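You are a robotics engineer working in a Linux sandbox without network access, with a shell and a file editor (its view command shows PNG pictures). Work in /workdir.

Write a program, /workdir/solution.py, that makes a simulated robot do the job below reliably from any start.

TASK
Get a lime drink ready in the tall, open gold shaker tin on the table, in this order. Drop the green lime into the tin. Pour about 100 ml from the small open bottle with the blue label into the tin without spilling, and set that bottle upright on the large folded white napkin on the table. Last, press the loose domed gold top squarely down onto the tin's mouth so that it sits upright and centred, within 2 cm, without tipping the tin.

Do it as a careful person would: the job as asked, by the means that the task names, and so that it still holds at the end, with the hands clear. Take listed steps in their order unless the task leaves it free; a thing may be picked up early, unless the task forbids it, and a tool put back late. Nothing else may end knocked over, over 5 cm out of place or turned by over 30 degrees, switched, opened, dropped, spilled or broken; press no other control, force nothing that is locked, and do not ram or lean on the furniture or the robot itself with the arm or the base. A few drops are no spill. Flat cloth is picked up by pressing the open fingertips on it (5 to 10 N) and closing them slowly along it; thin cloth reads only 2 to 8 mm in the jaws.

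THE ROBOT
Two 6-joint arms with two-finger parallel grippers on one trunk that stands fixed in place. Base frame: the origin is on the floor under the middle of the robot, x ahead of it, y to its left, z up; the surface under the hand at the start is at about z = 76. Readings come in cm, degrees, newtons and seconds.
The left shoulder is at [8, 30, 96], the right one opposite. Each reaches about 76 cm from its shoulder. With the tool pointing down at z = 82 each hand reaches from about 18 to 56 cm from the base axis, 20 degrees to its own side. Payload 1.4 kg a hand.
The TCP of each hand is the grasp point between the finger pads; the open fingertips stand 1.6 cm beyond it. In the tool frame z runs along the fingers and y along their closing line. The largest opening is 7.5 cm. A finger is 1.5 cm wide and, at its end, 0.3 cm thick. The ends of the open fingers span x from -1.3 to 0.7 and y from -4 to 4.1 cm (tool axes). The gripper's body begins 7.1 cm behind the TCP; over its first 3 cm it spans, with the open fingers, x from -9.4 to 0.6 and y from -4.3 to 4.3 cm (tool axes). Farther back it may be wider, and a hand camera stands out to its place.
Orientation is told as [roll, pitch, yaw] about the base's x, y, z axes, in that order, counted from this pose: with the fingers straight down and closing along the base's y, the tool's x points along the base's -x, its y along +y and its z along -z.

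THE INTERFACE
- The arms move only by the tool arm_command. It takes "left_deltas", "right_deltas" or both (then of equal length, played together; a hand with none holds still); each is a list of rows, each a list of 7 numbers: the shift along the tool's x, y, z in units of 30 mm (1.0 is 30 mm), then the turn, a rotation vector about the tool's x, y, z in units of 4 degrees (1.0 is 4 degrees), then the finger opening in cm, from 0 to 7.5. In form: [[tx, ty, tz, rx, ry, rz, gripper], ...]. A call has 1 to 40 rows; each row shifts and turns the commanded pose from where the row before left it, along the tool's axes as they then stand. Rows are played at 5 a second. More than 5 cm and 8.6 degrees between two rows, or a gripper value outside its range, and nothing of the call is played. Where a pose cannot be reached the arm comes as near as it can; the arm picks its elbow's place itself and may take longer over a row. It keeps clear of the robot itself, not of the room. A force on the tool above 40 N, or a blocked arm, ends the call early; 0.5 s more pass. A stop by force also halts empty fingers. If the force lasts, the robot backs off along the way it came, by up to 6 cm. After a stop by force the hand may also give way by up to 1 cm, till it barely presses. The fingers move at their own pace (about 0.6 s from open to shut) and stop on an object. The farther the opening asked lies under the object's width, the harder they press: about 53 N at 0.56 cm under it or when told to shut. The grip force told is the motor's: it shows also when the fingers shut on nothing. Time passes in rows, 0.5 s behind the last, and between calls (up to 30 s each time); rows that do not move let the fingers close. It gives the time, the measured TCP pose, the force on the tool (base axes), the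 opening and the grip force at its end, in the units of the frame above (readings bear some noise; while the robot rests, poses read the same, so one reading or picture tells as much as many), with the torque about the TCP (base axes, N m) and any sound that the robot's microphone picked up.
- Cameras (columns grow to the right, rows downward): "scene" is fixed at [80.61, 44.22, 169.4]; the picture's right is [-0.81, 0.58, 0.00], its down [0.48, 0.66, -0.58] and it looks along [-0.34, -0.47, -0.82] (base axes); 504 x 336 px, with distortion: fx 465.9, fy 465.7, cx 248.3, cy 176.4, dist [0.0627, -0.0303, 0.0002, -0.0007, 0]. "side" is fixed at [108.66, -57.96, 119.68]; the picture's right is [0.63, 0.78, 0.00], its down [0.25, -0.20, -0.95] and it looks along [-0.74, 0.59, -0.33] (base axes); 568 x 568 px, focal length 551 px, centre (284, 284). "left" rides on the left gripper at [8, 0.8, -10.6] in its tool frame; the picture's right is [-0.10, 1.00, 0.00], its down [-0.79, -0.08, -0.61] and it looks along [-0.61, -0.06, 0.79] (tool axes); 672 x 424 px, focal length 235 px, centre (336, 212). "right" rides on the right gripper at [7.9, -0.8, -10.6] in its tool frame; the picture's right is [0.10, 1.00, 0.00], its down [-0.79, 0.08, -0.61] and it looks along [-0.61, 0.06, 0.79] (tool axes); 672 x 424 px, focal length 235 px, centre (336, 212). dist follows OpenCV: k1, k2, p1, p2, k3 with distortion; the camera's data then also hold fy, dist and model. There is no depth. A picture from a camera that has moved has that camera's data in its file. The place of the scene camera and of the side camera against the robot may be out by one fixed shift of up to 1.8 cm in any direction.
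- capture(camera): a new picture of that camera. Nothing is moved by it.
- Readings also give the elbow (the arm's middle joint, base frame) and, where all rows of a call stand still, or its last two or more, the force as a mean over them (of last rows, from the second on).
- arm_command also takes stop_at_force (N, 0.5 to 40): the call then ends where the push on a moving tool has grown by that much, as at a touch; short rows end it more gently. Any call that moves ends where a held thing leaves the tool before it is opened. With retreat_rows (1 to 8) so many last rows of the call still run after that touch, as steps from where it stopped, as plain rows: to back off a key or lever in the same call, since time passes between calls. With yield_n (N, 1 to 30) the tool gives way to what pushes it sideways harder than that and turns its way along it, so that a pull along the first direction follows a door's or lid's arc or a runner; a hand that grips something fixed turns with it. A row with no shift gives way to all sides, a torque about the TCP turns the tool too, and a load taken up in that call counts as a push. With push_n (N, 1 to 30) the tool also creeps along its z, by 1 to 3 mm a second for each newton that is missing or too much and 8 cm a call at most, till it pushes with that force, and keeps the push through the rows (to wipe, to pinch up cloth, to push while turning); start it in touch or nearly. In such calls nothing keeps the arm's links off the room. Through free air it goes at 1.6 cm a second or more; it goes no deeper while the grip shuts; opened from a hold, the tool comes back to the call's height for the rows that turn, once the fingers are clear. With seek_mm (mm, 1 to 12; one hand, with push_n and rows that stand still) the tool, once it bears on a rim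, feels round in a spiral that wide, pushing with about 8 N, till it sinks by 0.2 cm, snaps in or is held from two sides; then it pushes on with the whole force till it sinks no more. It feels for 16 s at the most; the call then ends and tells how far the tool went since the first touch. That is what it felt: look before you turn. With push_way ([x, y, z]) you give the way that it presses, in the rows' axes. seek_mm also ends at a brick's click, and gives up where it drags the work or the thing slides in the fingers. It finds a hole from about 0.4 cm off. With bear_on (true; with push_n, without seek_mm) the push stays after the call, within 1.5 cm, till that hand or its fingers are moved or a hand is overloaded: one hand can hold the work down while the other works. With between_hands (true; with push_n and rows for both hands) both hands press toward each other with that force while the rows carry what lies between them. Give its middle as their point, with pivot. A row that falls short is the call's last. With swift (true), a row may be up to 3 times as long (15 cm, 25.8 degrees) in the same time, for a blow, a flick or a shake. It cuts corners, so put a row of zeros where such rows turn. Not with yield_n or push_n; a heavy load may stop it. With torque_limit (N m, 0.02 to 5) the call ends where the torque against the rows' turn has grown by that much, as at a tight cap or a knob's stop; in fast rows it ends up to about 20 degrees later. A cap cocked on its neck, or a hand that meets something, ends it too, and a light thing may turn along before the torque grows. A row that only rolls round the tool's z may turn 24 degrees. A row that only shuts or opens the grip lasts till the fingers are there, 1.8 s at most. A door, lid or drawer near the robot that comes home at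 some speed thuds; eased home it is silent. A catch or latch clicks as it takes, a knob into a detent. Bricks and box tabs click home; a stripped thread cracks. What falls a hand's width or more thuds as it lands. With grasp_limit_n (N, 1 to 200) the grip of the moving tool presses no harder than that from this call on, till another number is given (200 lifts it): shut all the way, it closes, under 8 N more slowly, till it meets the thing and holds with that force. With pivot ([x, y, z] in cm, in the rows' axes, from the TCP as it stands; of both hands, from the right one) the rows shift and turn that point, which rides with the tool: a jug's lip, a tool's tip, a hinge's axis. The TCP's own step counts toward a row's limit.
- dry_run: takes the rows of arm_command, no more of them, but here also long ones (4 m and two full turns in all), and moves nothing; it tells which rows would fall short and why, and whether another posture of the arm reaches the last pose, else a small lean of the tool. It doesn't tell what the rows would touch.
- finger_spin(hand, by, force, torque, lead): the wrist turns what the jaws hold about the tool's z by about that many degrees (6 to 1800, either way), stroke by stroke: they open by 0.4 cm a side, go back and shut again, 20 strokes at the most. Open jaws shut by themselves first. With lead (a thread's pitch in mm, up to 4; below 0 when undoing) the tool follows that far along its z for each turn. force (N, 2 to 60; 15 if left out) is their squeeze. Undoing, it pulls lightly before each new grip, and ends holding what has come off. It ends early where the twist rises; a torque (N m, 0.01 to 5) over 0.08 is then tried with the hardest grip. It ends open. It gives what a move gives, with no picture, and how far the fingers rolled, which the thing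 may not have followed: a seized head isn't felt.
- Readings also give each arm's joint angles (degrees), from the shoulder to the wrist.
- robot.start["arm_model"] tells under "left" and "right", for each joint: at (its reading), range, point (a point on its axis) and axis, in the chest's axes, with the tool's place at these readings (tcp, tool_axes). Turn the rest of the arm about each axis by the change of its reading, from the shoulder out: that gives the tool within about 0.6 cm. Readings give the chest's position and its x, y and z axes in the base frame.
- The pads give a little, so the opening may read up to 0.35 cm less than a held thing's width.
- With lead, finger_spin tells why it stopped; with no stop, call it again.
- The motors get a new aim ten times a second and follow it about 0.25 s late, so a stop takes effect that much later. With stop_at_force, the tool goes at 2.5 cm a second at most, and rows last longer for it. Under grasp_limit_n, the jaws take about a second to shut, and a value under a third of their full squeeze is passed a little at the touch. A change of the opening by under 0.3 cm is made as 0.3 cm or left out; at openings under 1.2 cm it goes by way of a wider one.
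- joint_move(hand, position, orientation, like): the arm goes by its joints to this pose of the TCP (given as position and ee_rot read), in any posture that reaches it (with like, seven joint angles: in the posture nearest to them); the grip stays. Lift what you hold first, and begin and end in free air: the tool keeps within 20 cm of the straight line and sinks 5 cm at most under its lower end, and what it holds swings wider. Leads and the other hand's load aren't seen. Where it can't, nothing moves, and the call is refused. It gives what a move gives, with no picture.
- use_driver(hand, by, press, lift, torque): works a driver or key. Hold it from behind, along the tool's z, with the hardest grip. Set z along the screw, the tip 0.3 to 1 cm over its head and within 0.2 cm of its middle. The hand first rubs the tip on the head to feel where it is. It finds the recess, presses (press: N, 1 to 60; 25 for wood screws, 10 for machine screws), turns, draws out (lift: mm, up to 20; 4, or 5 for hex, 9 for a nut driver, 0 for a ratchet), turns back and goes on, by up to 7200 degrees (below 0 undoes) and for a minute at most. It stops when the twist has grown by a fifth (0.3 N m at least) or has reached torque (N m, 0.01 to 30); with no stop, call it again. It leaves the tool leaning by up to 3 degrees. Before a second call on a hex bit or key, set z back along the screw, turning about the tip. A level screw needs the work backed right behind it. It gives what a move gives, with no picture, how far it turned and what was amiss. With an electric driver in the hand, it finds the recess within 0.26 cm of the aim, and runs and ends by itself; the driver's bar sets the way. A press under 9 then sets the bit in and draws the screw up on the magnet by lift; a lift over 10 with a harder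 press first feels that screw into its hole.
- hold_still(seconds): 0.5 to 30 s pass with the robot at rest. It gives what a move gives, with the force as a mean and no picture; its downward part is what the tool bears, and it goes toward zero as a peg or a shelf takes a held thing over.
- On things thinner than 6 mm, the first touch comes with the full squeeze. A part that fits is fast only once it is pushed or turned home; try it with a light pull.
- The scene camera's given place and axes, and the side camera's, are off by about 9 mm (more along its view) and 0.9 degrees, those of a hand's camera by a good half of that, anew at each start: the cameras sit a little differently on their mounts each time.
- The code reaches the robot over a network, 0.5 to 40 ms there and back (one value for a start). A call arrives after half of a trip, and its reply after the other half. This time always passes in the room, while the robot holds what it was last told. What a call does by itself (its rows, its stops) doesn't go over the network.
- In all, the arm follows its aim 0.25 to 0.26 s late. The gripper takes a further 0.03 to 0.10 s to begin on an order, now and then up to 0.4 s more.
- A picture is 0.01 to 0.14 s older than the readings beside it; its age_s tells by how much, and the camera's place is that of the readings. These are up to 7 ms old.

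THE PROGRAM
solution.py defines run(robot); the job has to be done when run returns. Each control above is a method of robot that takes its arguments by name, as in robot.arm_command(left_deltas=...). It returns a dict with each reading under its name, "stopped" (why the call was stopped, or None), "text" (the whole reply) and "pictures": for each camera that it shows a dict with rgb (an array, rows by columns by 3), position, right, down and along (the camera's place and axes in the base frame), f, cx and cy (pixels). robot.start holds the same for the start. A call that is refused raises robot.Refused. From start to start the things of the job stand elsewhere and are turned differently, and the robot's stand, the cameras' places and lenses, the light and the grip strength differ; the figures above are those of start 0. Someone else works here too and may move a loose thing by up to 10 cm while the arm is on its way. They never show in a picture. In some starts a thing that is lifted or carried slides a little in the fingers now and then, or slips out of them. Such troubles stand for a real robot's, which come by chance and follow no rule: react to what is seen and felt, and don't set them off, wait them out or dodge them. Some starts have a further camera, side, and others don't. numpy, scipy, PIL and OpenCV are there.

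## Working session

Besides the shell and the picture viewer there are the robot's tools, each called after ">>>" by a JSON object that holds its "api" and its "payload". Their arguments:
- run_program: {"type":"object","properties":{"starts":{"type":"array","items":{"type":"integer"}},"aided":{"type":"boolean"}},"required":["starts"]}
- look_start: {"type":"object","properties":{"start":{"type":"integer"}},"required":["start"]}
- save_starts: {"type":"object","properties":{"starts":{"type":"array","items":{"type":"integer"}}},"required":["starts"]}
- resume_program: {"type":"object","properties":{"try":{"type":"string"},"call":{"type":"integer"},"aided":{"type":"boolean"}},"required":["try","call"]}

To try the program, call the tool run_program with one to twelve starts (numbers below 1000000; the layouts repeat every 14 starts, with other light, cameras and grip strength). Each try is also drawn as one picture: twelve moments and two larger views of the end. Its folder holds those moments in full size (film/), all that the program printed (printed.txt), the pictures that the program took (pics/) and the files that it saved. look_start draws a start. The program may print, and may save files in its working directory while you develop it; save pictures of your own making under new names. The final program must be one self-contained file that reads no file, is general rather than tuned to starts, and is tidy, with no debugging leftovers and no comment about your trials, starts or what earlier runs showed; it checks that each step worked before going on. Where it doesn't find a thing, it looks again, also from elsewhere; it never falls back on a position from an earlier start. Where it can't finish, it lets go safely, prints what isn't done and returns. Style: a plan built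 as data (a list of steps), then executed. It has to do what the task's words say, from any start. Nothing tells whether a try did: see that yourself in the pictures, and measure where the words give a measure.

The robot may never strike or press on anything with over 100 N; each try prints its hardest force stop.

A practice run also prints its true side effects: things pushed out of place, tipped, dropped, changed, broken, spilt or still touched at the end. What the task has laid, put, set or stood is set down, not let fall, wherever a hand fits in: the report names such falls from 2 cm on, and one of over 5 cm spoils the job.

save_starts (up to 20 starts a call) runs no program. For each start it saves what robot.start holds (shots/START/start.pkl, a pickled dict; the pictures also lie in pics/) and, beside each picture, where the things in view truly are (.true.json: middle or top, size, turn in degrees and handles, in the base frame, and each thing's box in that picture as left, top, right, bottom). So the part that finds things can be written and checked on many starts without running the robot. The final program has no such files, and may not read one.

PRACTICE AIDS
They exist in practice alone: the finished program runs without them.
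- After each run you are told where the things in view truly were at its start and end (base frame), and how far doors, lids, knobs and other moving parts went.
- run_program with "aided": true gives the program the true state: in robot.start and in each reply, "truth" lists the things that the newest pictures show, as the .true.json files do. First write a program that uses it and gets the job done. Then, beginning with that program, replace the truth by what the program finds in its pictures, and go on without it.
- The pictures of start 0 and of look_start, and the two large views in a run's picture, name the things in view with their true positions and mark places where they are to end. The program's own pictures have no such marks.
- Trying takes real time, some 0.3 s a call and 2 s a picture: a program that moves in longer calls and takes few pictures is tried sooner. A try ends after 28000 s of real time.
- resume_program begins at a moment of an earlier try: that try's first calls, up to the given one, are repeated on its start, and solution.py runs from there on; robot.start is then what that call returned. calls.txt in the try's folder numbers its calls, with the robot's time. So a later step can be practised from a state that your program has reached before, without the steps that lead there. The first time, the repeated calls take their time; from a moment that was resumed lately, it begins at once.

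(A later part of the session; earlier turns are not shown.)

```bash
cd /workdir && cat src/e_scene.py src/e_soda.py src/f_motion.py
```

```text
# ---------------------------------------------------------------------------------------------- keeping track

SHOT_DOUBT = np.array([0.15] * 3 + [0.07] * 3)          # of the camera's pose in any one picture
ON_TABLE = np.array([0.05, 0.05, 0.05, 6.0, 6.0, 0.02])
IN_HAND = np.array([1.0, 5.0, 1.0, 0.8, 0.08, 0.8])
TRACKING = {"bottle": (0.45, 0.45), "napkin": (0.3, 0.7)}        # the least support and match, where unusual


def doubt_of(thing):
    """How little is known of a thing's pose once it may have been moved."""
    doubt = (IN_HAND if thing.holder else ON_TABLE).copy()
    if SHAPES[thing.kind].twist:
        doubt[2] = 40
    return doubt


class Scene:
    """A Kalman filter over the arms' errors and the things' poses, fed with the hand cameras' pictures."""

    def __init__(self, rig):
        self.rig, self.things = rig, rig.things
        sizes = {**{hand: len(ARM_DOUBT) for hand in rig.arms}, **{kind: 6 for kind in SHAPES}, "shot": 6}
        ends = np.cumsum(list(sizes.values()))
        self.slots = {name: slice(end - size, end) for (name, size), end in zip(sizes.items(), ends)}
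        self.spread = np.eye(ends[-1])
        for hand in rig.arms:
            self.renew(hand, ARM_DOUBT)

    def renew(self, name, doubt):
        slot = self.slots[name]
        self.spread[slot] = self.spread[:, slot] = 0
        self.spread[slot, slot] = np.diag(doubt ** 2)

    def loosen(self, name, doubt):
        self.spread[self.slots[name], self.slots[name]] += np.diag(np.asarray(doubt) ** 2)

    def forget(self, kind):
        thing = self.things.pop(kind, None)
        if thing and thing.holder:
            thing.holder.held, thing.holder.load = None, np.zeros(3)

    def put(self, kind, place, holder=None, doubt=None):
        """Take a thing to be about here from now on."""
        self.forget(kind)
        thing = self.things[kind] = Thing(kind, place, holder)
        if holder:
            holder.held = thing
        self.renew(kind, doubt_of(thing) if doubt is None else np.asarray(doubt))

    def slopes(self, arm, thing):
        """How a thing would move before an arm's camera with each of the filter's unknowns."""
        frame = thing.pose()
        slopes = np.zeros((len(self.spread), 6))
        slopes[self.slots[thing.kind]] = nudging(thing.holder.tool() if thing.holder else pose(place=frame[:3, 3]), frame)
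        slopes[self.slots[arm.hand]] = -arm.slopes(frame)
        if thing.holder:
            slopes[self.slots[thing.holder.hand]][:12] += thing.holder.slopes(frame)[:12]
        if thing.holder is not arm:
            slopes[self.slots["shot"]] = -nudging(arm.tool() @ arm.mount, frame)
        return slopes

    def apply(self, change):
        for hand, arm in self.rig.arms.items():
            arm.set_errors(arm.errors + change[self.slots[hand]])
        for kind, thing in self.things.items():
            thing.place = nudge(change[self.slots[kind]], thing.place[:3, 3] * (not thing.holder)) @ thing.place

    def weigh(self, arm, sightings, spread, done):
        """The best further change, the spread after it, and how badly the sightings then fit."""
        curvature = np.linalg.inv(spread)
        slope, cost = curvature @ done, done @ curvature @ done
        camera = arm.tool() @ arm.mount
        for sighting in sightings:
            thing = self.things[sighting.kind]
            shot = nudge(done[self.slots["shot"]] * (thing.holder is not arm))
            miss = change_between(camera @ shot @ sighting.seen, thing.pose())
            slopes = self.slopes(arm, thing)
            curvature = curvature + slopes @ sighting.curvature @ slopes.T
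            slope = slope + slopes @ (sighting.curvature @ miss + sighting.slope)
            cost += miss @ (sighting.curvature @ miss + 2 * sighting.slope)
        change = -np.linalg.solve(curvature, slope)
        return change, np.linalg.inv(curvature), cost + slope @ change

    def absorb(self, arm, sightings):
        """Update the filter; a thing that fits badly counts as moved, and after that as mistaken."""
        def loosened(kind):
            extra = np.zeros(len(done))
            extra[self.slots[kind]] = doubt_of(self.things[kind]) ** 2
            return spread + np.diag(extra)

        spread, done = self.spread, np.zeros(len(self.spread))
        while sightings:
            cost = self.weigh(arm, sightings, spread, done)[2]
            options = [(12, sightings, loosened(sighting.kind), sighting.kind) for sighting in sightings]
            options += [(30, [s for s in sightings if s is not sighting], spread, sighting.kind) for sighting in sightings]
            costs = [price + self.weigh(arm, kept, wider, done)[2] for price, kept, wider, _ in options]
            if min(costs) > cost:
                break
            price, sightings, spread, kind = options[int(np.argmin(costs))]
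            DEBUG.say("   ", "moved" if price < 20 else "dropped", kind, round(cost, 1), round(min(costs) - price, 1))  #DBG
        for _ in range(3):
            change, self.spread, _ = self.weigh(arm, sightings, spread, done)
            self.apply(change)
            done += change
        return sightings

    def sight(self, view, arm, thing, doubt):
        """Fit a thing to a picture, starting from where it may be, which is known within a doubt (a covariance)."""
        slot, spread = self.slots[thing.kind], self.spread.copy()
        spread[slot] = spread[:, slot] = 0
        spread[slot, slot] = doubt + np.diag(np.minimum(doubt_of(thing), [9, 9, 30, 2, 2, 2]) ** 2)
        slopes = self.slopes(arm, thing)
        sighting = view.fit(thing.kind, thing.pose(), slopes.T @ spread @ slopes + np.diag([0.5] * 3 + [0.2] * 3) ** 2)
        self.tried.append(sighting)  #DBG
        return sighting

    def track(self, view, arm, thing):
        """A sighting of a thing about where it was, if the picture bears that out."""
        slot = self.slots[thing.kind]
        sighting = self.sight(view, arm, thing, self.spread[slot, slot])
        support, match = TRACKING.get(thing.kind, (0.4, 0.6))
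        return sighting if sighting and sighting.support > support and sighting.match > match else None

    def find(self, view, arm, kind):
        """Look for a thing where it was, and if it is not there, all around."""
        view.hide_behind(self.things.values(), kind)
        known = self.things.get(kind)
        if known and known.holder:
            return None if SHAPES[kind].rings else self.track(view, arm, known)
        sighting, area = None, WORK_AREA
        if known and not known.lost:
            sighting, area = self.track(view, arm, known), [(middle - 12, middle + 12) for middle in known.place[:2, 3]]
            if sighting and sighting.match > 0.7:
                return sighting
        tracked = sighting
        for place in view.search(kind, area):
            other = self.sight(view, arm, Thing(kind, place), 0)
            if other and other.support > max(0.65, sighting.support + 0.05 if sighting else 0):
                sighting, found = other, place
        if sighting is not tracked and (not known or known.lost or np.linalg.norm((found - known.place)[:3, 3]) > 3):
            DEBUG.say("    found", kind, found[:3, 3], round(sighting.support, 2))  #DBG
            self.put(kind, found)
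        return sighting

    def look(self, arm, kinds):
        """Take a picture with an arm's camera and learn from it; gives the view and the things that it showed."""
        view = View(self.rig.robot.capture(camera=arm.hand)["pictures"][arm.hand], arm, self.rig.arms.values())
        self.tried = []  #DBG
        self.loosen(arm.hand, 0.02 * ARM_DOUBT)
        seen = []
        for glass in (False, True):
            self.renew("shot", SHOT_DOUBT)
            sightings = [self.find(view, arm, kind) for kind in kinds if bool(SHAPES[kind].rings) == glass]
            seen += [sighting.kind for sighting in self.absorb(arm, [s for s in sightings if s])]
            view.camera = arm.tool() @ arm.mount
        DEBUG.look(self, view, arm, seen)  #DBG
        return view, seen
# ---------------------------------------------------------------------------------------------- the soda

SLICE = 0.05
HEIGHTS = np.arange(0.8, SHAPES["bottle"].height, SLICE)
BORE = np.interp(HEIGHTS, (9.4, 10.0, 10.7, 12.8, 13.1), (2.55, 2.43, 2.15, 1.25, 1.0))      # the bottle's inner radius
VOLUMES = np.cumsum(np.pi * BORE ** 2) * SLICE                                             # ml up to each height
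HEAD = 0.3              # how far the soda stands above the lip when it has stopped running


def kept_at(tilt):
    """The ml that stay in the bottle at a tilt."""
    sine, cosine = np.sin(np.radians(tilt)), np.cos(np.radians(tilt))
    chord = np.clip((BORE[-1] - ((SHAPES["bottle"].height - HEIGHTS) * cosine + HEAD) / sine) / BORE, -1, 1)
    return (BORE ** 2 * (np.arccos(chord) - chord * np.sqrt(1 - chord ** 2))).sum() * SLICE


def tilt_keeping(amount):
    tilts = np.arange(100.0, 60.0, -0.5)
    return np.interp(amount, [kept_at(tilt) for tilt in tilts], tilts)


def rings_seen(view, place, angles):
    """Points (height by angle from the near side) inside the bottle's wall, their pixels and outward normals."""
    seen = np.linalg.inv(view.camera) @ place
    around = np.radians(heading(np.linalg.inv(seen)[:3, 3]) + angles)
    points = np.stack([np.outer(BORE, np.cos(around)), np.outer(BORE, np.sin(around)), np.outer(HEIGHTS, around * 0 + 1)], -1)
    pixels = view.pixels(moved(seen, points))
    normals = unit(np.gradient(pixels, axis=1)[..., ::-1] * [1, -1])
    normals *= np.sign((normals * (pixels - pixels.mean(1, keepdims=True))).sum(-1, keepdims=True))
    return view.shows(moved(seen, points)), pixels, normals


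def surface_evidence(view, place):
    """For each height: how much a picture from above shows the soda's surface there, as a greenish disc."""
    angles = np.arange(0, 360, 7.5)
    shown, pixels, normals = rings_seen(view, place, angles)
    weights = shown * np.cos(np.radians(angles)) ** 2
    inside, outside = (sample(view.cue["soda"], pixels + reach * normals) for reach in (-1.7, 1.7))
    evidence = view.line_evidence(pixels, normals) + 1.5 * np.clip((inside - outside) / 0.07, -1, 1)
    return (evidence * weights).sum(1) / (weights.sum(1) + 4) - 0.3 * np.exp(-((HEIGHTS - LABEL[1]) / 0.3) ** 2)


def waterline_evidence(view, place):
    """For each height: how much a close picture from the side shows a level line there, beside the label."""
    _, pixels, normals = rings_seen(view, place, np.arange(-60, 61, 4))
    under_edge = np.abs(HEIGHTS - LABEL[1] + 0.35) < 0.16
    bare = sample(view.cue["label"], pixels[under_edge]).mean(0) < 0.15
    return view.line_evidence(pixels, normals) @ bare / (bare.sum() + 2)


def amount_shown(evidence, lowest, highest, least):
    """The ml at the best level between two heights; None if there is too little evidence for any."""
    evidence = np.where((HEIGHTS > lowest) & (HEIGHTS < highest), evidence, -1)
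    return VOLUMES[evidence.argmax()] if evidence.max() > least else None
# ---------------------------------------------------------------------------------------------- moving

BENCH_FRONT, BENCH_TOP = 15.0, 90.0         # the beam that the arms stand on
FAR_SIDE = 71.0                             # beyond it may stand tall things that are not kept track of
# The margins that a route should keep, and how fast they should grow per cm from its ends.
MARGINS, GROWTH = np.array([4.0, 14.0, 0.0]), np.array([0.15, 0.35, 0.0])


def joint_line(start, end):
    return np.linspace(start, end, int(np.abs(end - start).max() / 3) + 2)


class Rig:
    """Moves the arms along paths of joint values, clear of the things that are known."""

    def __init__(self, robot):
        self.robot = robot
        self.arms = {hand: Arm(hand, robot.start) for hand in ("left", "right")}
        self.things = {}
        self.thuds = 0
        self.note(robot.start)

    def note(self, reading):
        self.reading = reading
        self.thuds += "thud" in reading.get("text", "")
        for hand, arm in self.arms.items():
            arm.joints = arm.inverse(read_pose(reading, hand))
            arm.opening = reading[hand + "_grip_width"]

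    def other(self, arm):
        return self.arms["left" if arm.hand == "right" else "right"]

    def gap(self, points, ignore=()):
        """How far points are from the bench, the table and the things that stand on it."""
        gaps = [np.maximum(points[..., 0] - BENCH_FRONT, points[..., 2] - BENCH_TOP)]
        if "table" not in ignore:
            gaps.append(points[..., 2] - TABLE_Z)
        for kind, thing in self.things.items():
            if kind not in ignore and not thing.holder:
                offset = points - thing.place[:3, 3]
                for radius, height in SHAPES[kind].drums:
                    beside, above = np.hypot(offset[..., 0], offset[..., 1]) - radius, offset[..., 2] - height
                    gaps.append(np.hypot(beside.clip(0), above.clip(0)) + np.maximum(beside, above).clip(None, 0))
        return np.min(gaps, 0)

    def margins(self, arm, joints, ignore=(), opening=None):
        """For each set of joint values: an arm's gap to all else, its height over the table, its way to the far side.

        Besides kinds of things, ignore may name the table, the arm's load, and the other arm, which is then
        taken to be parked.
        """
        middles, radii = arm_balls(arm, joints, opening, bare="load" in ignore)
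        other = self.other(arm)
        other_middles, other_radii = arm_balls(other, other.home if "arm" in ignore else other.joints)
        apart = (cdist(middles.reshape(-1, 3), other_middles) - other_radii - 1.5).min(-1).reshape(middles.shape[:-1])
        margins = np.stack([np.minimum(self.gap(middles, ignore), apart), middles[..., 2] - TABLE_Z,
                            FAR_SIDE - middles[..., 0]], -1)
        return np.nan_to_num((margins - radii[:, None]).min(-2), nan=-99.0)

    def rate(self, arm, tools, ignore=(), opening=None, room=0.6):
        """How easily an arm passes through each of several series of poses; minus infinity if it cannot."""
        joints = arm.solve(np.asarray(tools))
        slack, (gap, _, short) = arm.slack(joints).min(-1), self.margins(arm, joints, ignore, opening).min(-2).T
        ease = np.minimum(gap, 3) + 0.1 * np.minimum(slack, 15) + 0.15 * np.minimum(short, 0)
        return np.where((slack > 2.5) & (gap > room), ease - 0.01 * np.abs(joints[..., 4]).mean(-1), -np.inf)

    def rows(self, arm, path, pace):
        """Rows that lead an arm along a path, softly at both ends; pace is the longest row in cm."""
        path = np.vstack([arm.target, path])
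        tools = arm.chain(path)[0]
        turns = np.linalg.norm(turn_of(np.swapaxes(tools[:-1, :3, :3], 1, 2) @ tools[1:, :3, :3]), axis=1)
        shifts = np.linalg.norm(np.diff(tools[:, :3, 3], axis=0), axis=1)
        way = np.r_[0, np.cumsum(np.maximum(shifts, turns / 1.8) + 1e-6)]
        time = np.linspace(0, 1, int(1.5 * way[-1] / pace) + 3)[1:]
        share = time ** 2 * (3 - 2 * time)
        targets = np.stack([np.interp(share * way[-1], way, column) for column in path.T], 1)
        lag = arm.inverse(arm.command) - (arm.target + arm.trim - arm.sag(arm.target))
        rows = []
        for command in arm.chain(targets + arm.trim - arm.sag(targets) + np.outer(1 - share, lag))[0]:
            step = np.linalg.inv(arm.command) @ command
            count = int(max(np.linalg.norm(step[:3, 3]) / 4.8, np.linalg.norm(turn_of(step)) / 8.4)) + 1
            part = turn_of(step) / count
            rows += [[*(turned(-k * part) @ step[:3, 3] / count / 3), *(part / 4), arm.grip] for k in range(count)]
            arm.command = command
        arm.target = path[-1]
        return rows

    def send(self, arm, rows, **options):
        for first in range(0, len(rows), 40):
            deltas = {arm.hand + "_deltas": np.array(rows[first:first + 40]).tolist()}
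            try:
                self.note(self.robot.arm_command(**deltas, **options))
                stopped = self.reading["stopped"]
            except self.robot.Refused as refusal:
                stopped = str(refusal)
            if stopped:
                arm.command = arm.chain(arm.joints)[0]
                arm.target, arm.trim = arm.joints, np.zeros(6)
                arm.dropped |= "left the tool" in stopped
                raise Trouble(stopped)

    def wait(self, seconds):
        self.note(self.robot.hold_still(seconds=seconds))

    def follow(self, arm, path, pace=4.0):
        """Go along a path of joint values and come to rest."""
        if arm.slack(np.asarray(path)).min() < min(0, arm.slack(arm.target)) - 1:
            raise Trouble(f"the {arm.hand} arm cannot reach that far")
        self.send(arm, self.rows(arm, path, pace) + [[0] * 6 + [arm.grip]])
        DEBUG.move(self, arm, path)  #DBG
        if np.abs(arm.joints - arm.target).max() > 6:
            self.relax(arm)
            raise Trouble(f"the {arm.hand} arm is held up")

    def relax(self, arm):
        """Stop straining toward the target and stay where the arm has got to."""
        arm.target, arm.trim = arm.joints, np.zeros(6)
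        self.send(arm, self.rows(arm, [arm.target], 1.0))

    def glide(self, arm, goal, pace=1.5):
        """Go straight to a pose."""
        self.follow(arm, arm.solve(line(arm.tool(arm.target), goal)), pace)

    def settle(self, arm, within=0.15):
        """Work off what friction and sag have left of the way to the target."""
        for _ in range(4):
            miss = np.linalg.inv(arm.tool()) @ arm.tool(arm.target)
            if np.linalg.norm(miss[:3, 3]) < within and np.linalg.norm(turn_of(miss)) < 5 * within:
                break
            arm.trim = arm.trim + 0.8 * (arm.target - arm.joints)
            self.follow(arm, [arm.target])

    def set_grip(self, arm, opening, force=200):
        arm.grip = opening
        self.send(arm, [[0] * 6 + [opening]] * 6, grasp_limit_n=force)

    @staticmethod
    def stopovers(arm, joints, upright):
        """These joint values, and others above, inward or aside of them from which the way may be freer."""
        tool = arm.tool(joints)
        inward = unit((arm.foot - tool[:3, 3]) * [1, 1, 0])
        stops = arm.solve(np.array([
            nudge(np.r_[Z * swing, 0, 0, 0], arm.foot) @ shifted(tool, Z * up + inward * back)
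            for up, back, swing in itertools.product((0, 6, 14), (0, 6, 15), (0, -14, 14))][1:]))
        if not upright:
            stops = np.vstack([stops, arm.home, np.r_[joints[0], arm.home[1:]], np.r_[joints[0], arm.home[1:3], joints[3:]]])
        return np.vstack([joints, stops[arm.slack(stops) > 1]])

    def route(self, arm, goal, upright=False):
        """The legs of a clear way to joint values, or None; with upright, the tool only turns about the vertical."""
        ends = np.array([arm.target, goal])
        tips, at_ends = arm.tool(ends)[:, :3, 3], self.margins(arm, ends)
        if at_ends[1, 0] < 0.3 or arm.slack(goal) < 0:
            return None
        outs, ins = (self.stopovers(arm, end, upright) for end in ends)
        stops, last = np.vstack([outs, ins]), len(outs)

        @lru_cache(None)
        def leg(one, other, care):
            start, end = stops[one], stops[other]
            path = arm.solve(line(arm.tool(start), arm.tool(end))) if upright else joint_line(start, end)
            if arm.slack(path).min() < min(0, arm.slack(arm.target)) - 0.5:
                return None
            away = cdist(arm.tool(path)[:, :3, 3], tips)[..., None]
            wanted = np.minimum(care * MARGINS, (at_ends - 0.3 + care * GROWTH * away).min(1))
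            return path if (self.margins(arm, path) >= wanted).all() else None

        lengths = cdist(stops, stops)
        lengths += 15 * (lengths > 0)
        ways = sorted(itertools.product(range(last), range(last, len(stops))),
                      key=lambda way: lengths[0, way[0]] + lengths[way] + lengths[way[1], last])
        for care, (out, back) in itertools.product((1, 0.4), ways):
            if all(leg(*pair, care) is not None for pair in ((0, out), (back, last), (out, back))):
                return [leg(*pair, care) for pair in ((0, out), (out, back), (back, last)) if lengths[pair] > 0]
        return None

    def travel(self, arm, goal, upright=False, pace=4.0):
        """Go to joint values by a clear way."""
        legs = self.route(arm, goal, upright)
        if legs is None:
            raise Trouble(f"there is no clear way for the {arm.hand} arm")
        arm.trim = np.zeros(6)
        for path in legs:
            self.follow(arm, path, pace)
```

```bash
cd /workdir && cat src/g_skills.py
```

```text
# ---------------------------------------------------------------------------------------------- handling

@dataclass(frozen=True)
class Grasp:
    height: float           # of the grasp point over the thing's foot
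    dips: tuple             # how far below the horizon the fingers may point, the best first
    widths: tuple           # the least and greatest opening that mean that it is well gripped
    force: float
    weight: float           # N, roughly


GRASPS = {
    "lime": Grasp(2.5, (70, 80, 60, 50, 42), (3.8, 6.2), 18, 0.6),
    "bottle": Grasp(8.4, (20,), (4.7, 5.8), 200, 3.0),
    "top": Grasp(7.6, (60, 50, 40, 32, 25), (3.9, 4.9), 200, 0.7),
}
# Where the right camera goes, what it looks at and how it is rolled; the left one mirrors it.
LOOKOUTS = [((30, -38, 110), (58, -8, 78), 30), ((24, -16, 108), (62, -12, 78), -30),
            ((34, -18, 112), (66, -14, 78), 30), ((24, -40, 104), (44, -16, 78), 0),
            ((20, -12, 108), (42, -22, 78), 0), ((38, -42, 104), (58, -14, 78), 0)]
JUST_GRIPPED = (0.7, 1.2, 0.7, 0.3, 0.08, 0.3)
LOAD_DOUBT = np.r_[0.05, 0.1, 0.1, 0.25, 0.1, 0.1, np.zeros(12)]        # per newton that a hand takes up


def headings(arm, spot, most=80, step=10):
    """Headings from which a hand might come at a spot."""
    return heading(spot - arm.foot) + np.arange(-most, most + 1, step)


def carrying(place, spot, azimuth):
    """The tool pose that has a held thing upright on a spot, with the fingers pointing along a heading."""
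    inverse = np.linalg.inv(place)
    return pose(turned(Z * (azimuth + 90 - heading(inverse[:3, 1]))), spot) @ inverse


def ways_out(tool):
    """Directions in which open fingers can leave what they are round, or come to it: backward and upward."""
    azimuth, dip = heading(tool[:3, 1]) - 90, np.degrees(np.arcsin(-tool[2, 2]))
    return [-aimed(azimuth, slope)[:, 2] for slope in (dip - 13, 65)]


class Hands:
    """Finding, taking and setting down things."""

    def __init__(self, robot):
        self.rig = Rig(robot)
        self.scene = Scene(self.rig)
        self.arms, self.things = list(self.rig.arms.values()), self.rig.things
        self.wanted = list(SHAPES)          # the things that should be in sight
        self.view = None                    # the last picture
        self.taken_from = {}
        self.setbacks = 0                   # how often the present step has gone wrong

    def spot(self, kind):
        return self.things[kind].pose()[:3, 3].copy()

    def known(self, *kinds):
        return all(kind in self.things and not self.things[kind].lost for kind in kinds)

    def standing(self, kind):
        return self.known(kind) and not self.things[kind].holder

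    def nearest(self, kind):
        """The arms, the one nearer to a thing first."""
        return sorted(self.arms, key=lambda arm: np.linalg.norm(self.spot(kind) - arm.foot))

    def look(self, arm):
        self.view, seen = self.scene.look(arm, self.wanted)
        return seen

    def parked(self):
        return all(np.abs(arm.target - arm.home).max() < 1 for arm in self.arms)

    def park(self, arm):
        if not arm.held:
            self.rig.travel(arm, arm.home)

    def unfold(self):
        """Straight up from the start pose, for nothing is known yet of what stands near."""
        for arm in self.arms:
            self.rig.glide(arm, shifted(arm.tool(), Z * max(100 - arm.tool()[2, 3], 0)), pace=4)
            self.rig.follow(arm, joint_line(arm.target, arm.home))

    def survey(self, kinds, least=0):
        """Look over the table from one place after another, and at least so many, till these things are found."""
        for number, lookout in enumerate([None] + LOOKOUTS):
            for arm in [arm for arm in self.arms if not arm.held]:
                if number >= least and self.known(*kinds):
                    return
                joints = arm.home
                if lookout:
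                    eye, spot = np.array(lookout[:2]) * [1, arm.inward, 1]
                    joints = arm.solve(arm.looking(eye, spot, lookout[2] * arm.inward))
                self.park(self.rig.other(arm))
                if self.rig.route(arm, joints) is not None:
                    self.rig.travel(arm, joints)
                    self.look(arm)
                    self.park(arm)
        if not self.known(*kinds):
            raise Trouble(f"the {' and the '.join(kind for kind in kinds if not self.known(kind))} cannot be found")

    def viewpoints(self, arm, kind, elevations=(40, 30, 50), distance=27.0, azimuth=None):
        """Joint values from which an arm's camera sees a thing freely, the best first."""
        height = SHAPES[kind].height
        middle = moved(self.things[kind].pose(), Z * height / 2)
        azimuth = (heading(middle - arm.foot) if azimuth is None else azimuth) + 20 * np.sin(2.2 * self.setbacks)
        other = self.rig.other(arm)
        in_the_way, radii = arm_balls(other, other.joints, bare=True)
        tools, costs = [], []
        for course, (rank, elevation), more in itertools.product(headings(arm, middle, 70), enumerate(elevations), (0, 6, 12)):
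            eye = middle - aimed(course, elevation)[:, 2] * (distance + more)
            marks = middle + np.outer((-1, 1, 0, 0), np.cross(Z, level(course)) * 3) + np.outer((0, 0, -0.4, 0.5), Z * height)
            sights = np.linspace(eye, marks, 16)
            blocked = (self.rig.gap(sights, (kind, "table")) < 0) | (
                np.linalg.norm(sights[:, :, None] - in_the_way, axis=-1) < radii).any(-1)
            tools.append([arm.looking(eye, middle)])
            costs.append(1.5 * blocked.any(0).sum() + 0.3 * rank + 0.1 * more
                         + 0.03 * abs((course - azimuth + 180) % 360 - 180))
        scores = self.rig.rate(arm, tools, room=3) - costs
        return [arm.solve(tools[k][0]) for k in np.argsort(-scores) if np.isfinite(scores[k])]

    def inspect(self, arm, kind, **how):
        """Go and look at a thing, if need be from a second place; tells whether it was seen."""
        tried = []
        for joints in self.viewpoints(arm, kind, **how)[:25]:
            if len(tried) < 2 and all(np.abs(joints - other).max() > 25 for other in tried):
                if self.rig.route(arm, joints) is not None:
                    tried.append(joints)
                    self.rig.travel(arm, joints)
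                    if kind in self.look(arm):
                        return True
        return False

    def locate(self, kind, arm, **how):
        """Make sure where a thing is now, if possible with this arm's camera."""
        self.survey([kind])
        self.park(self.rig.other(arm))
        if not self.inspect(arm, kind, **how) and kind not in self.look(self.rig.other(arm)):
            self.things[kind].lost = True
            self.survey([kind])

    def confirm(self, kind, arm, expected, must_see=True, both=True):
        """Raise unless a thing that an arm is coming to is still where it was expected."""
        watcher = self.rig.other(arm)
        seen = kind in self.look(arm)
        if both or not seen:
            seen |= kind in self.look(watcher)
        if not seen:
            seen = self.inspect(watcher, kind)
            self.park(watcher)
        if np.linalg.norm(self.spot(kind) - expected) > 1.2:
            raise Trouble(f"the {kind} is no longer where it was")
        if must_see and not seen:
            raise Trouble(f"the {kind} cannot be seen")

    def grasp_pose(self, kind, azimuth, dip):
        return pose(aimed(azimuth, dip), self.spot(kind) + Z * GRASPS[kind].height)

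    def choose_grasp(self, kind, onward):
        """The arm, heading, dip and way out for a grasp; onward rates what the arm could then do with the thing."""
        options = []
        for arm, (rank, dip) in itertools.product(self.arms, enumerate(GRASPS[kind].dips)):
            choices = list(itertools.product(headings(arm, self.spot(kind), 100, 5), (0, 1)))
            grasps = [self.grasp_pose(kind, azimuth, dip) for azimuth, _ in choices]
            series = [[shifted(grasp, ways_out(grasp)[way] * distance) for distance in (8, 6, 4, 2, 0)]
                      + [shifted(grasp, Z * height) for height in (3, 6, 10)] for grasp, (_, way) in zip(grasps, choices)]
            azimuths, ways = np.array(choices).T
            scores = self.rig.rate(arm, series, (kind, "table", "arm"), FULL_OPENING) - 0.15 * rank - 0.3 * ways
            if SHAPES[kind].twist:
                scores -= np.sin(np.radians(azimuths - heading(self.things[kind].place[:3, 0]))) ** 2
            best = scores.argmax()
            if np.isfinite(scores[best]):
                ease = max(onward(arm, np.linalg.inv(grasps[best]) @ self.things[kind].place), -30)
                options.append((scores[best] + ease, arm, azimuths[best], dip, ways_out(grasps[best])[int(ways[best])]))
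        if not options:
            raise Trouble(f"the {kind} cannot be gripped where it stands")
        return max(options, key=lambda option: option[0])[1:]

    def reach_for(self, kind, onward):
        """Bring the open fingers round a thing in short moves, looking after each; gives the arm."""
        self.survey([kind])
        looked = []
        while True:
            arm, azimuth, dip, way = self.choose_grasp(kind, onward)
            if arm in looked:
                break
            self.locate(kind, arm, azimuth=azimuth)
            looked.append(arm)
        DEBUG.say("grasp", kind, arm.hand, round(azimuth), dip, way)  #DBG
        self.park(self.rig.other(arm))
        expected = self.spot(kind)

        def short_of_it(distance):
            return shifted(self.grasp_pose(kind, azimuth, dip), way * distance)

        distances = [12, 8, 4.5, 2, 0]
        if not np.isfinite(self.rig.rate(arm, [[short_of_it(12), short_of_it(10)]], ("table",))[0]):
            distances.remove(12)
        self.rig.travel(arm, arm.solve(short_of_it(distances[0])))
        for distance in distances:
            self.rig.glide(arm, short_of_it(distance))
            if distance == 0:
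                self.rig.settle(arm)
            self.scene.loosen(kind, [0, 0, 0, 0.1, 0.1, 0])
            self.confirm(kind, arm, expected, must_see=self.setbacks < 3, both=False)
        return arm

    @staticmethod
    def check_hold(arm):
        arm.dropped |= arm.opening < 1.5
        if arm.dropped:
            raise Trouble(f"the {arm.held.kind} has slipped out of the fingers")

    def hold(self, kind, onward):
        """The arm that holds a thing, which is picked up if need be."""
        if kind in self.things and self.things[kind].holder:
            return self.things[kind].holder
        arm = self.reach_for(kind, onward)
        grasp, standing = GRASPS[kind], self.things[kind].place
        self.taken_from[kind] = self.spot(kind)
        self.rig.set_grip(arm, 0.0, grasp.force)
        if not grasp.widths[0] < arm.opening < grasp.widths[1]:
            self.scene.loosen(kind, doubt_of(self.things[kind]))
            raise Trouble(f"the fingers did not close on the {kind}")
        # The pads centre the thing and set its axis square to their closing line.
        place = np.linalg.inv(arm.tool()) @ standing
        middle, axis = moved(place, Z * grasp.height), place[:3, 2]
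        DEBUG.say("gripped", kind, arm.opening, "off centre", middle, "square", np.degrees(axis[1]).round(2))  #DBG
        place = nudge(np.r_[np.degrees(np.cross(axis, -Y * axis[1])), -Y * middle[1]], middle) @ place
        self.scene.put(kind, place, arm, np.add(JUST_GRIPPED, [0, 0, SHAPES[kind].twist, 0, 0, 0]))
        arm.load, arm.load_point = -Z * grasp.weight, moved(place, Z * 0.4 * SHAPES[kind].height)
        self.scene.loosen(arm.hand, LOAD_DOUBT * grasp.weight)
        for height, pace in ((5, 0.4), (5, 1.5)):
            self.rig.glide(arm, shifted(arm.tool(arm.target), Z * height), pace)
            self.check_hold(arm)
        self.look(arm)
        return arm

    def best_placing(self, arm, place, spots, ignore=()):
        """The ease, spot and heading with which an arm can best put down what it holds so; early spots are better."""
        options = [(number, azimuth, way) for number, spot in enumerate(spots)
                   for azimuth in headings(arm, spot, 70, 5) for way in (0, 1)]
        tools = [carrying(place, spots[number], azimuth) for number, azimuth, _ in options]
        series = [[shifted(tool, Z * height) for height in (6, 3, 0)]
                  + [shifted(tool, ways_out(tool)[way] * distance) for distance in (2, 4, 8)]
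                  for tool, (_, _, way) in zip(tools, options)]
        scores = self.rig.rate(arm, series, ignore + ("table", "load", "arm"), FULL_OPENING)
        scores -= [0.25 * number + 0.3 * way for number, _, way in options]
        number, azimuth, _ = options[scores.argmax()]
        return scores.max(), spots[number], azimuth

    def withdraw(self, arm):
        """Open the fingers and draw them back from what they are round."""
        if arm.grip < FULL_OPENING:
            self.rig.set_grip(arm, min(arm.opening + 0.6, FULL_OPENING))
            self.rig.set_grip(arm, FULL_OPENING)
        tool = arm.tool(arm.target)
        near = tuple(kind for kind in self.things if np.linalg.norm((tool[:3, 3] - self.spot(kind))[:2]) < 6.5
                     and tool[2, 3] < self.spot(kind)[2] + SHAPES[kind].height + 3)
        if near:
            series = [[shifted(tool, way * distance * share) for share in (0.25, 0.5, 1)]
                      for distance in (8, 4) for way in ways_out(tool) + [Z]]
            scores = self.rig.rate(arm, series, near + ("table",), room=0) - [0, 0.3, 1, 5, 5, 5]
            if np.isfinite(scores.max()):
                self.rig.glide(arm, series[scores.argmax()][-1])

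    def let_go(self, arm, doubt=(0.3, 0.3, 0.3, 0.4, 0.4, 0.4)):
        """Hand the weight over to what the thing stands on, open the fingers and draw them back."""
        kind = arm.held.kind
        arm.load = np.zeros(3)
        self.rig.follow(arm, [arm.target])
        self.rig.relax(arm)
        DEBUG.say("let go", kind, self.spot(kind), round(lean_of(arm.held.pose()), 1), DEBUG.truth(self, kind))  #DBG
        self.scene.put(kind, pose(place=self.spot(kind)), doubt=doubt)
        self.scene.loosen(arm.hand, LOAD_DOUBT * GRASPS[kind].weight)
        self.withdraw(arm)

    def set_down(self, arm, spot, azimuth, check=lambda: None):
        """Stand what an arm holds upright on a spot; check is called on the way down."""
        def above(height):
            return carrying(arm.held.place, spot + Z * height, azimuth)

        self.rig.travel(arm, arm.solve(above(6)), upright=True, pace=2.5)
        self.check_hold(arm)
        check()
        self.rig.glide(arm, above(2))
        self.rig.settle(arm, 0.25)
        check()
        self.rig.glide(arm, above(0.2), pace=0.4)
        self.let_go(arm)

    def put_aside(self, arm, *first):
        """Stand what an arm holds on one of these spots if it is free, or else on a roomy one that both arms reach."""
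        def room(spot):
            return min(np.linalg.norm((spot - thing.place[:3, 3])[:2]) - 6 * (kind == "napkin")
                       for kind, thing in self.things.items() if not thing.holder)

        grid = np.array(list(itertools.product(range(38, 57, 3), range(-24, 25, 4), [TABLE_Z])))
        spots = [*first, *sorted(grid, key=lambda spot: 0.25 * abs(spot[1]) - min(room(spot), 17))]
        self.park(self.rig.other(arm))
        ease, spot, azimuth = self.best_placing(arm, arm.held.place, [spot for spot in spots if room(spot) > 9][:10])
        if not np.isfinite(ease):
            raise Trouble(f"there is no room to put the {arm.held.kind} down")
        self.set_down(arm, spot, azimuth)

    def need_reach(self, arm, ease, goal):
        """Where an arm cannot take what it holds to its goal, put it down to be gripped anew."""
        if not np.isfinite(ease):
            self.put_aside(arm)
            raise Trouble(f"the {goal} is out of the {arm.hand} arm's reach")

    def recover(self):
        """Take note of what has been dropped, and bring the empty hands clear."""
        for arm in self.arms:
            if arm.held and (arm.dropped or arm.opening < 1.5):
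                kind = arm.held.kind
                self.scene.put(kind, pose(place=(*self.spot(kind)[:2], TABLE_Z)))
                self.things[kind].lost = True
            arm.dropped = False
        for arm in self.arms * 2:
            if not arm.held and self.things:
                with suppress(Trouble):
                    self.withdraw(arm)
                    self.park(arm)

    def give_up(self):
        """Put back whatever is held, and bring the hands clear."""
        for arm in self.arms * 2:
            if arm.held:
                with suppress(Trouble):
                    self.put_aside(arm, self.taken_from[arm.held.kind])
            self.recover()
```

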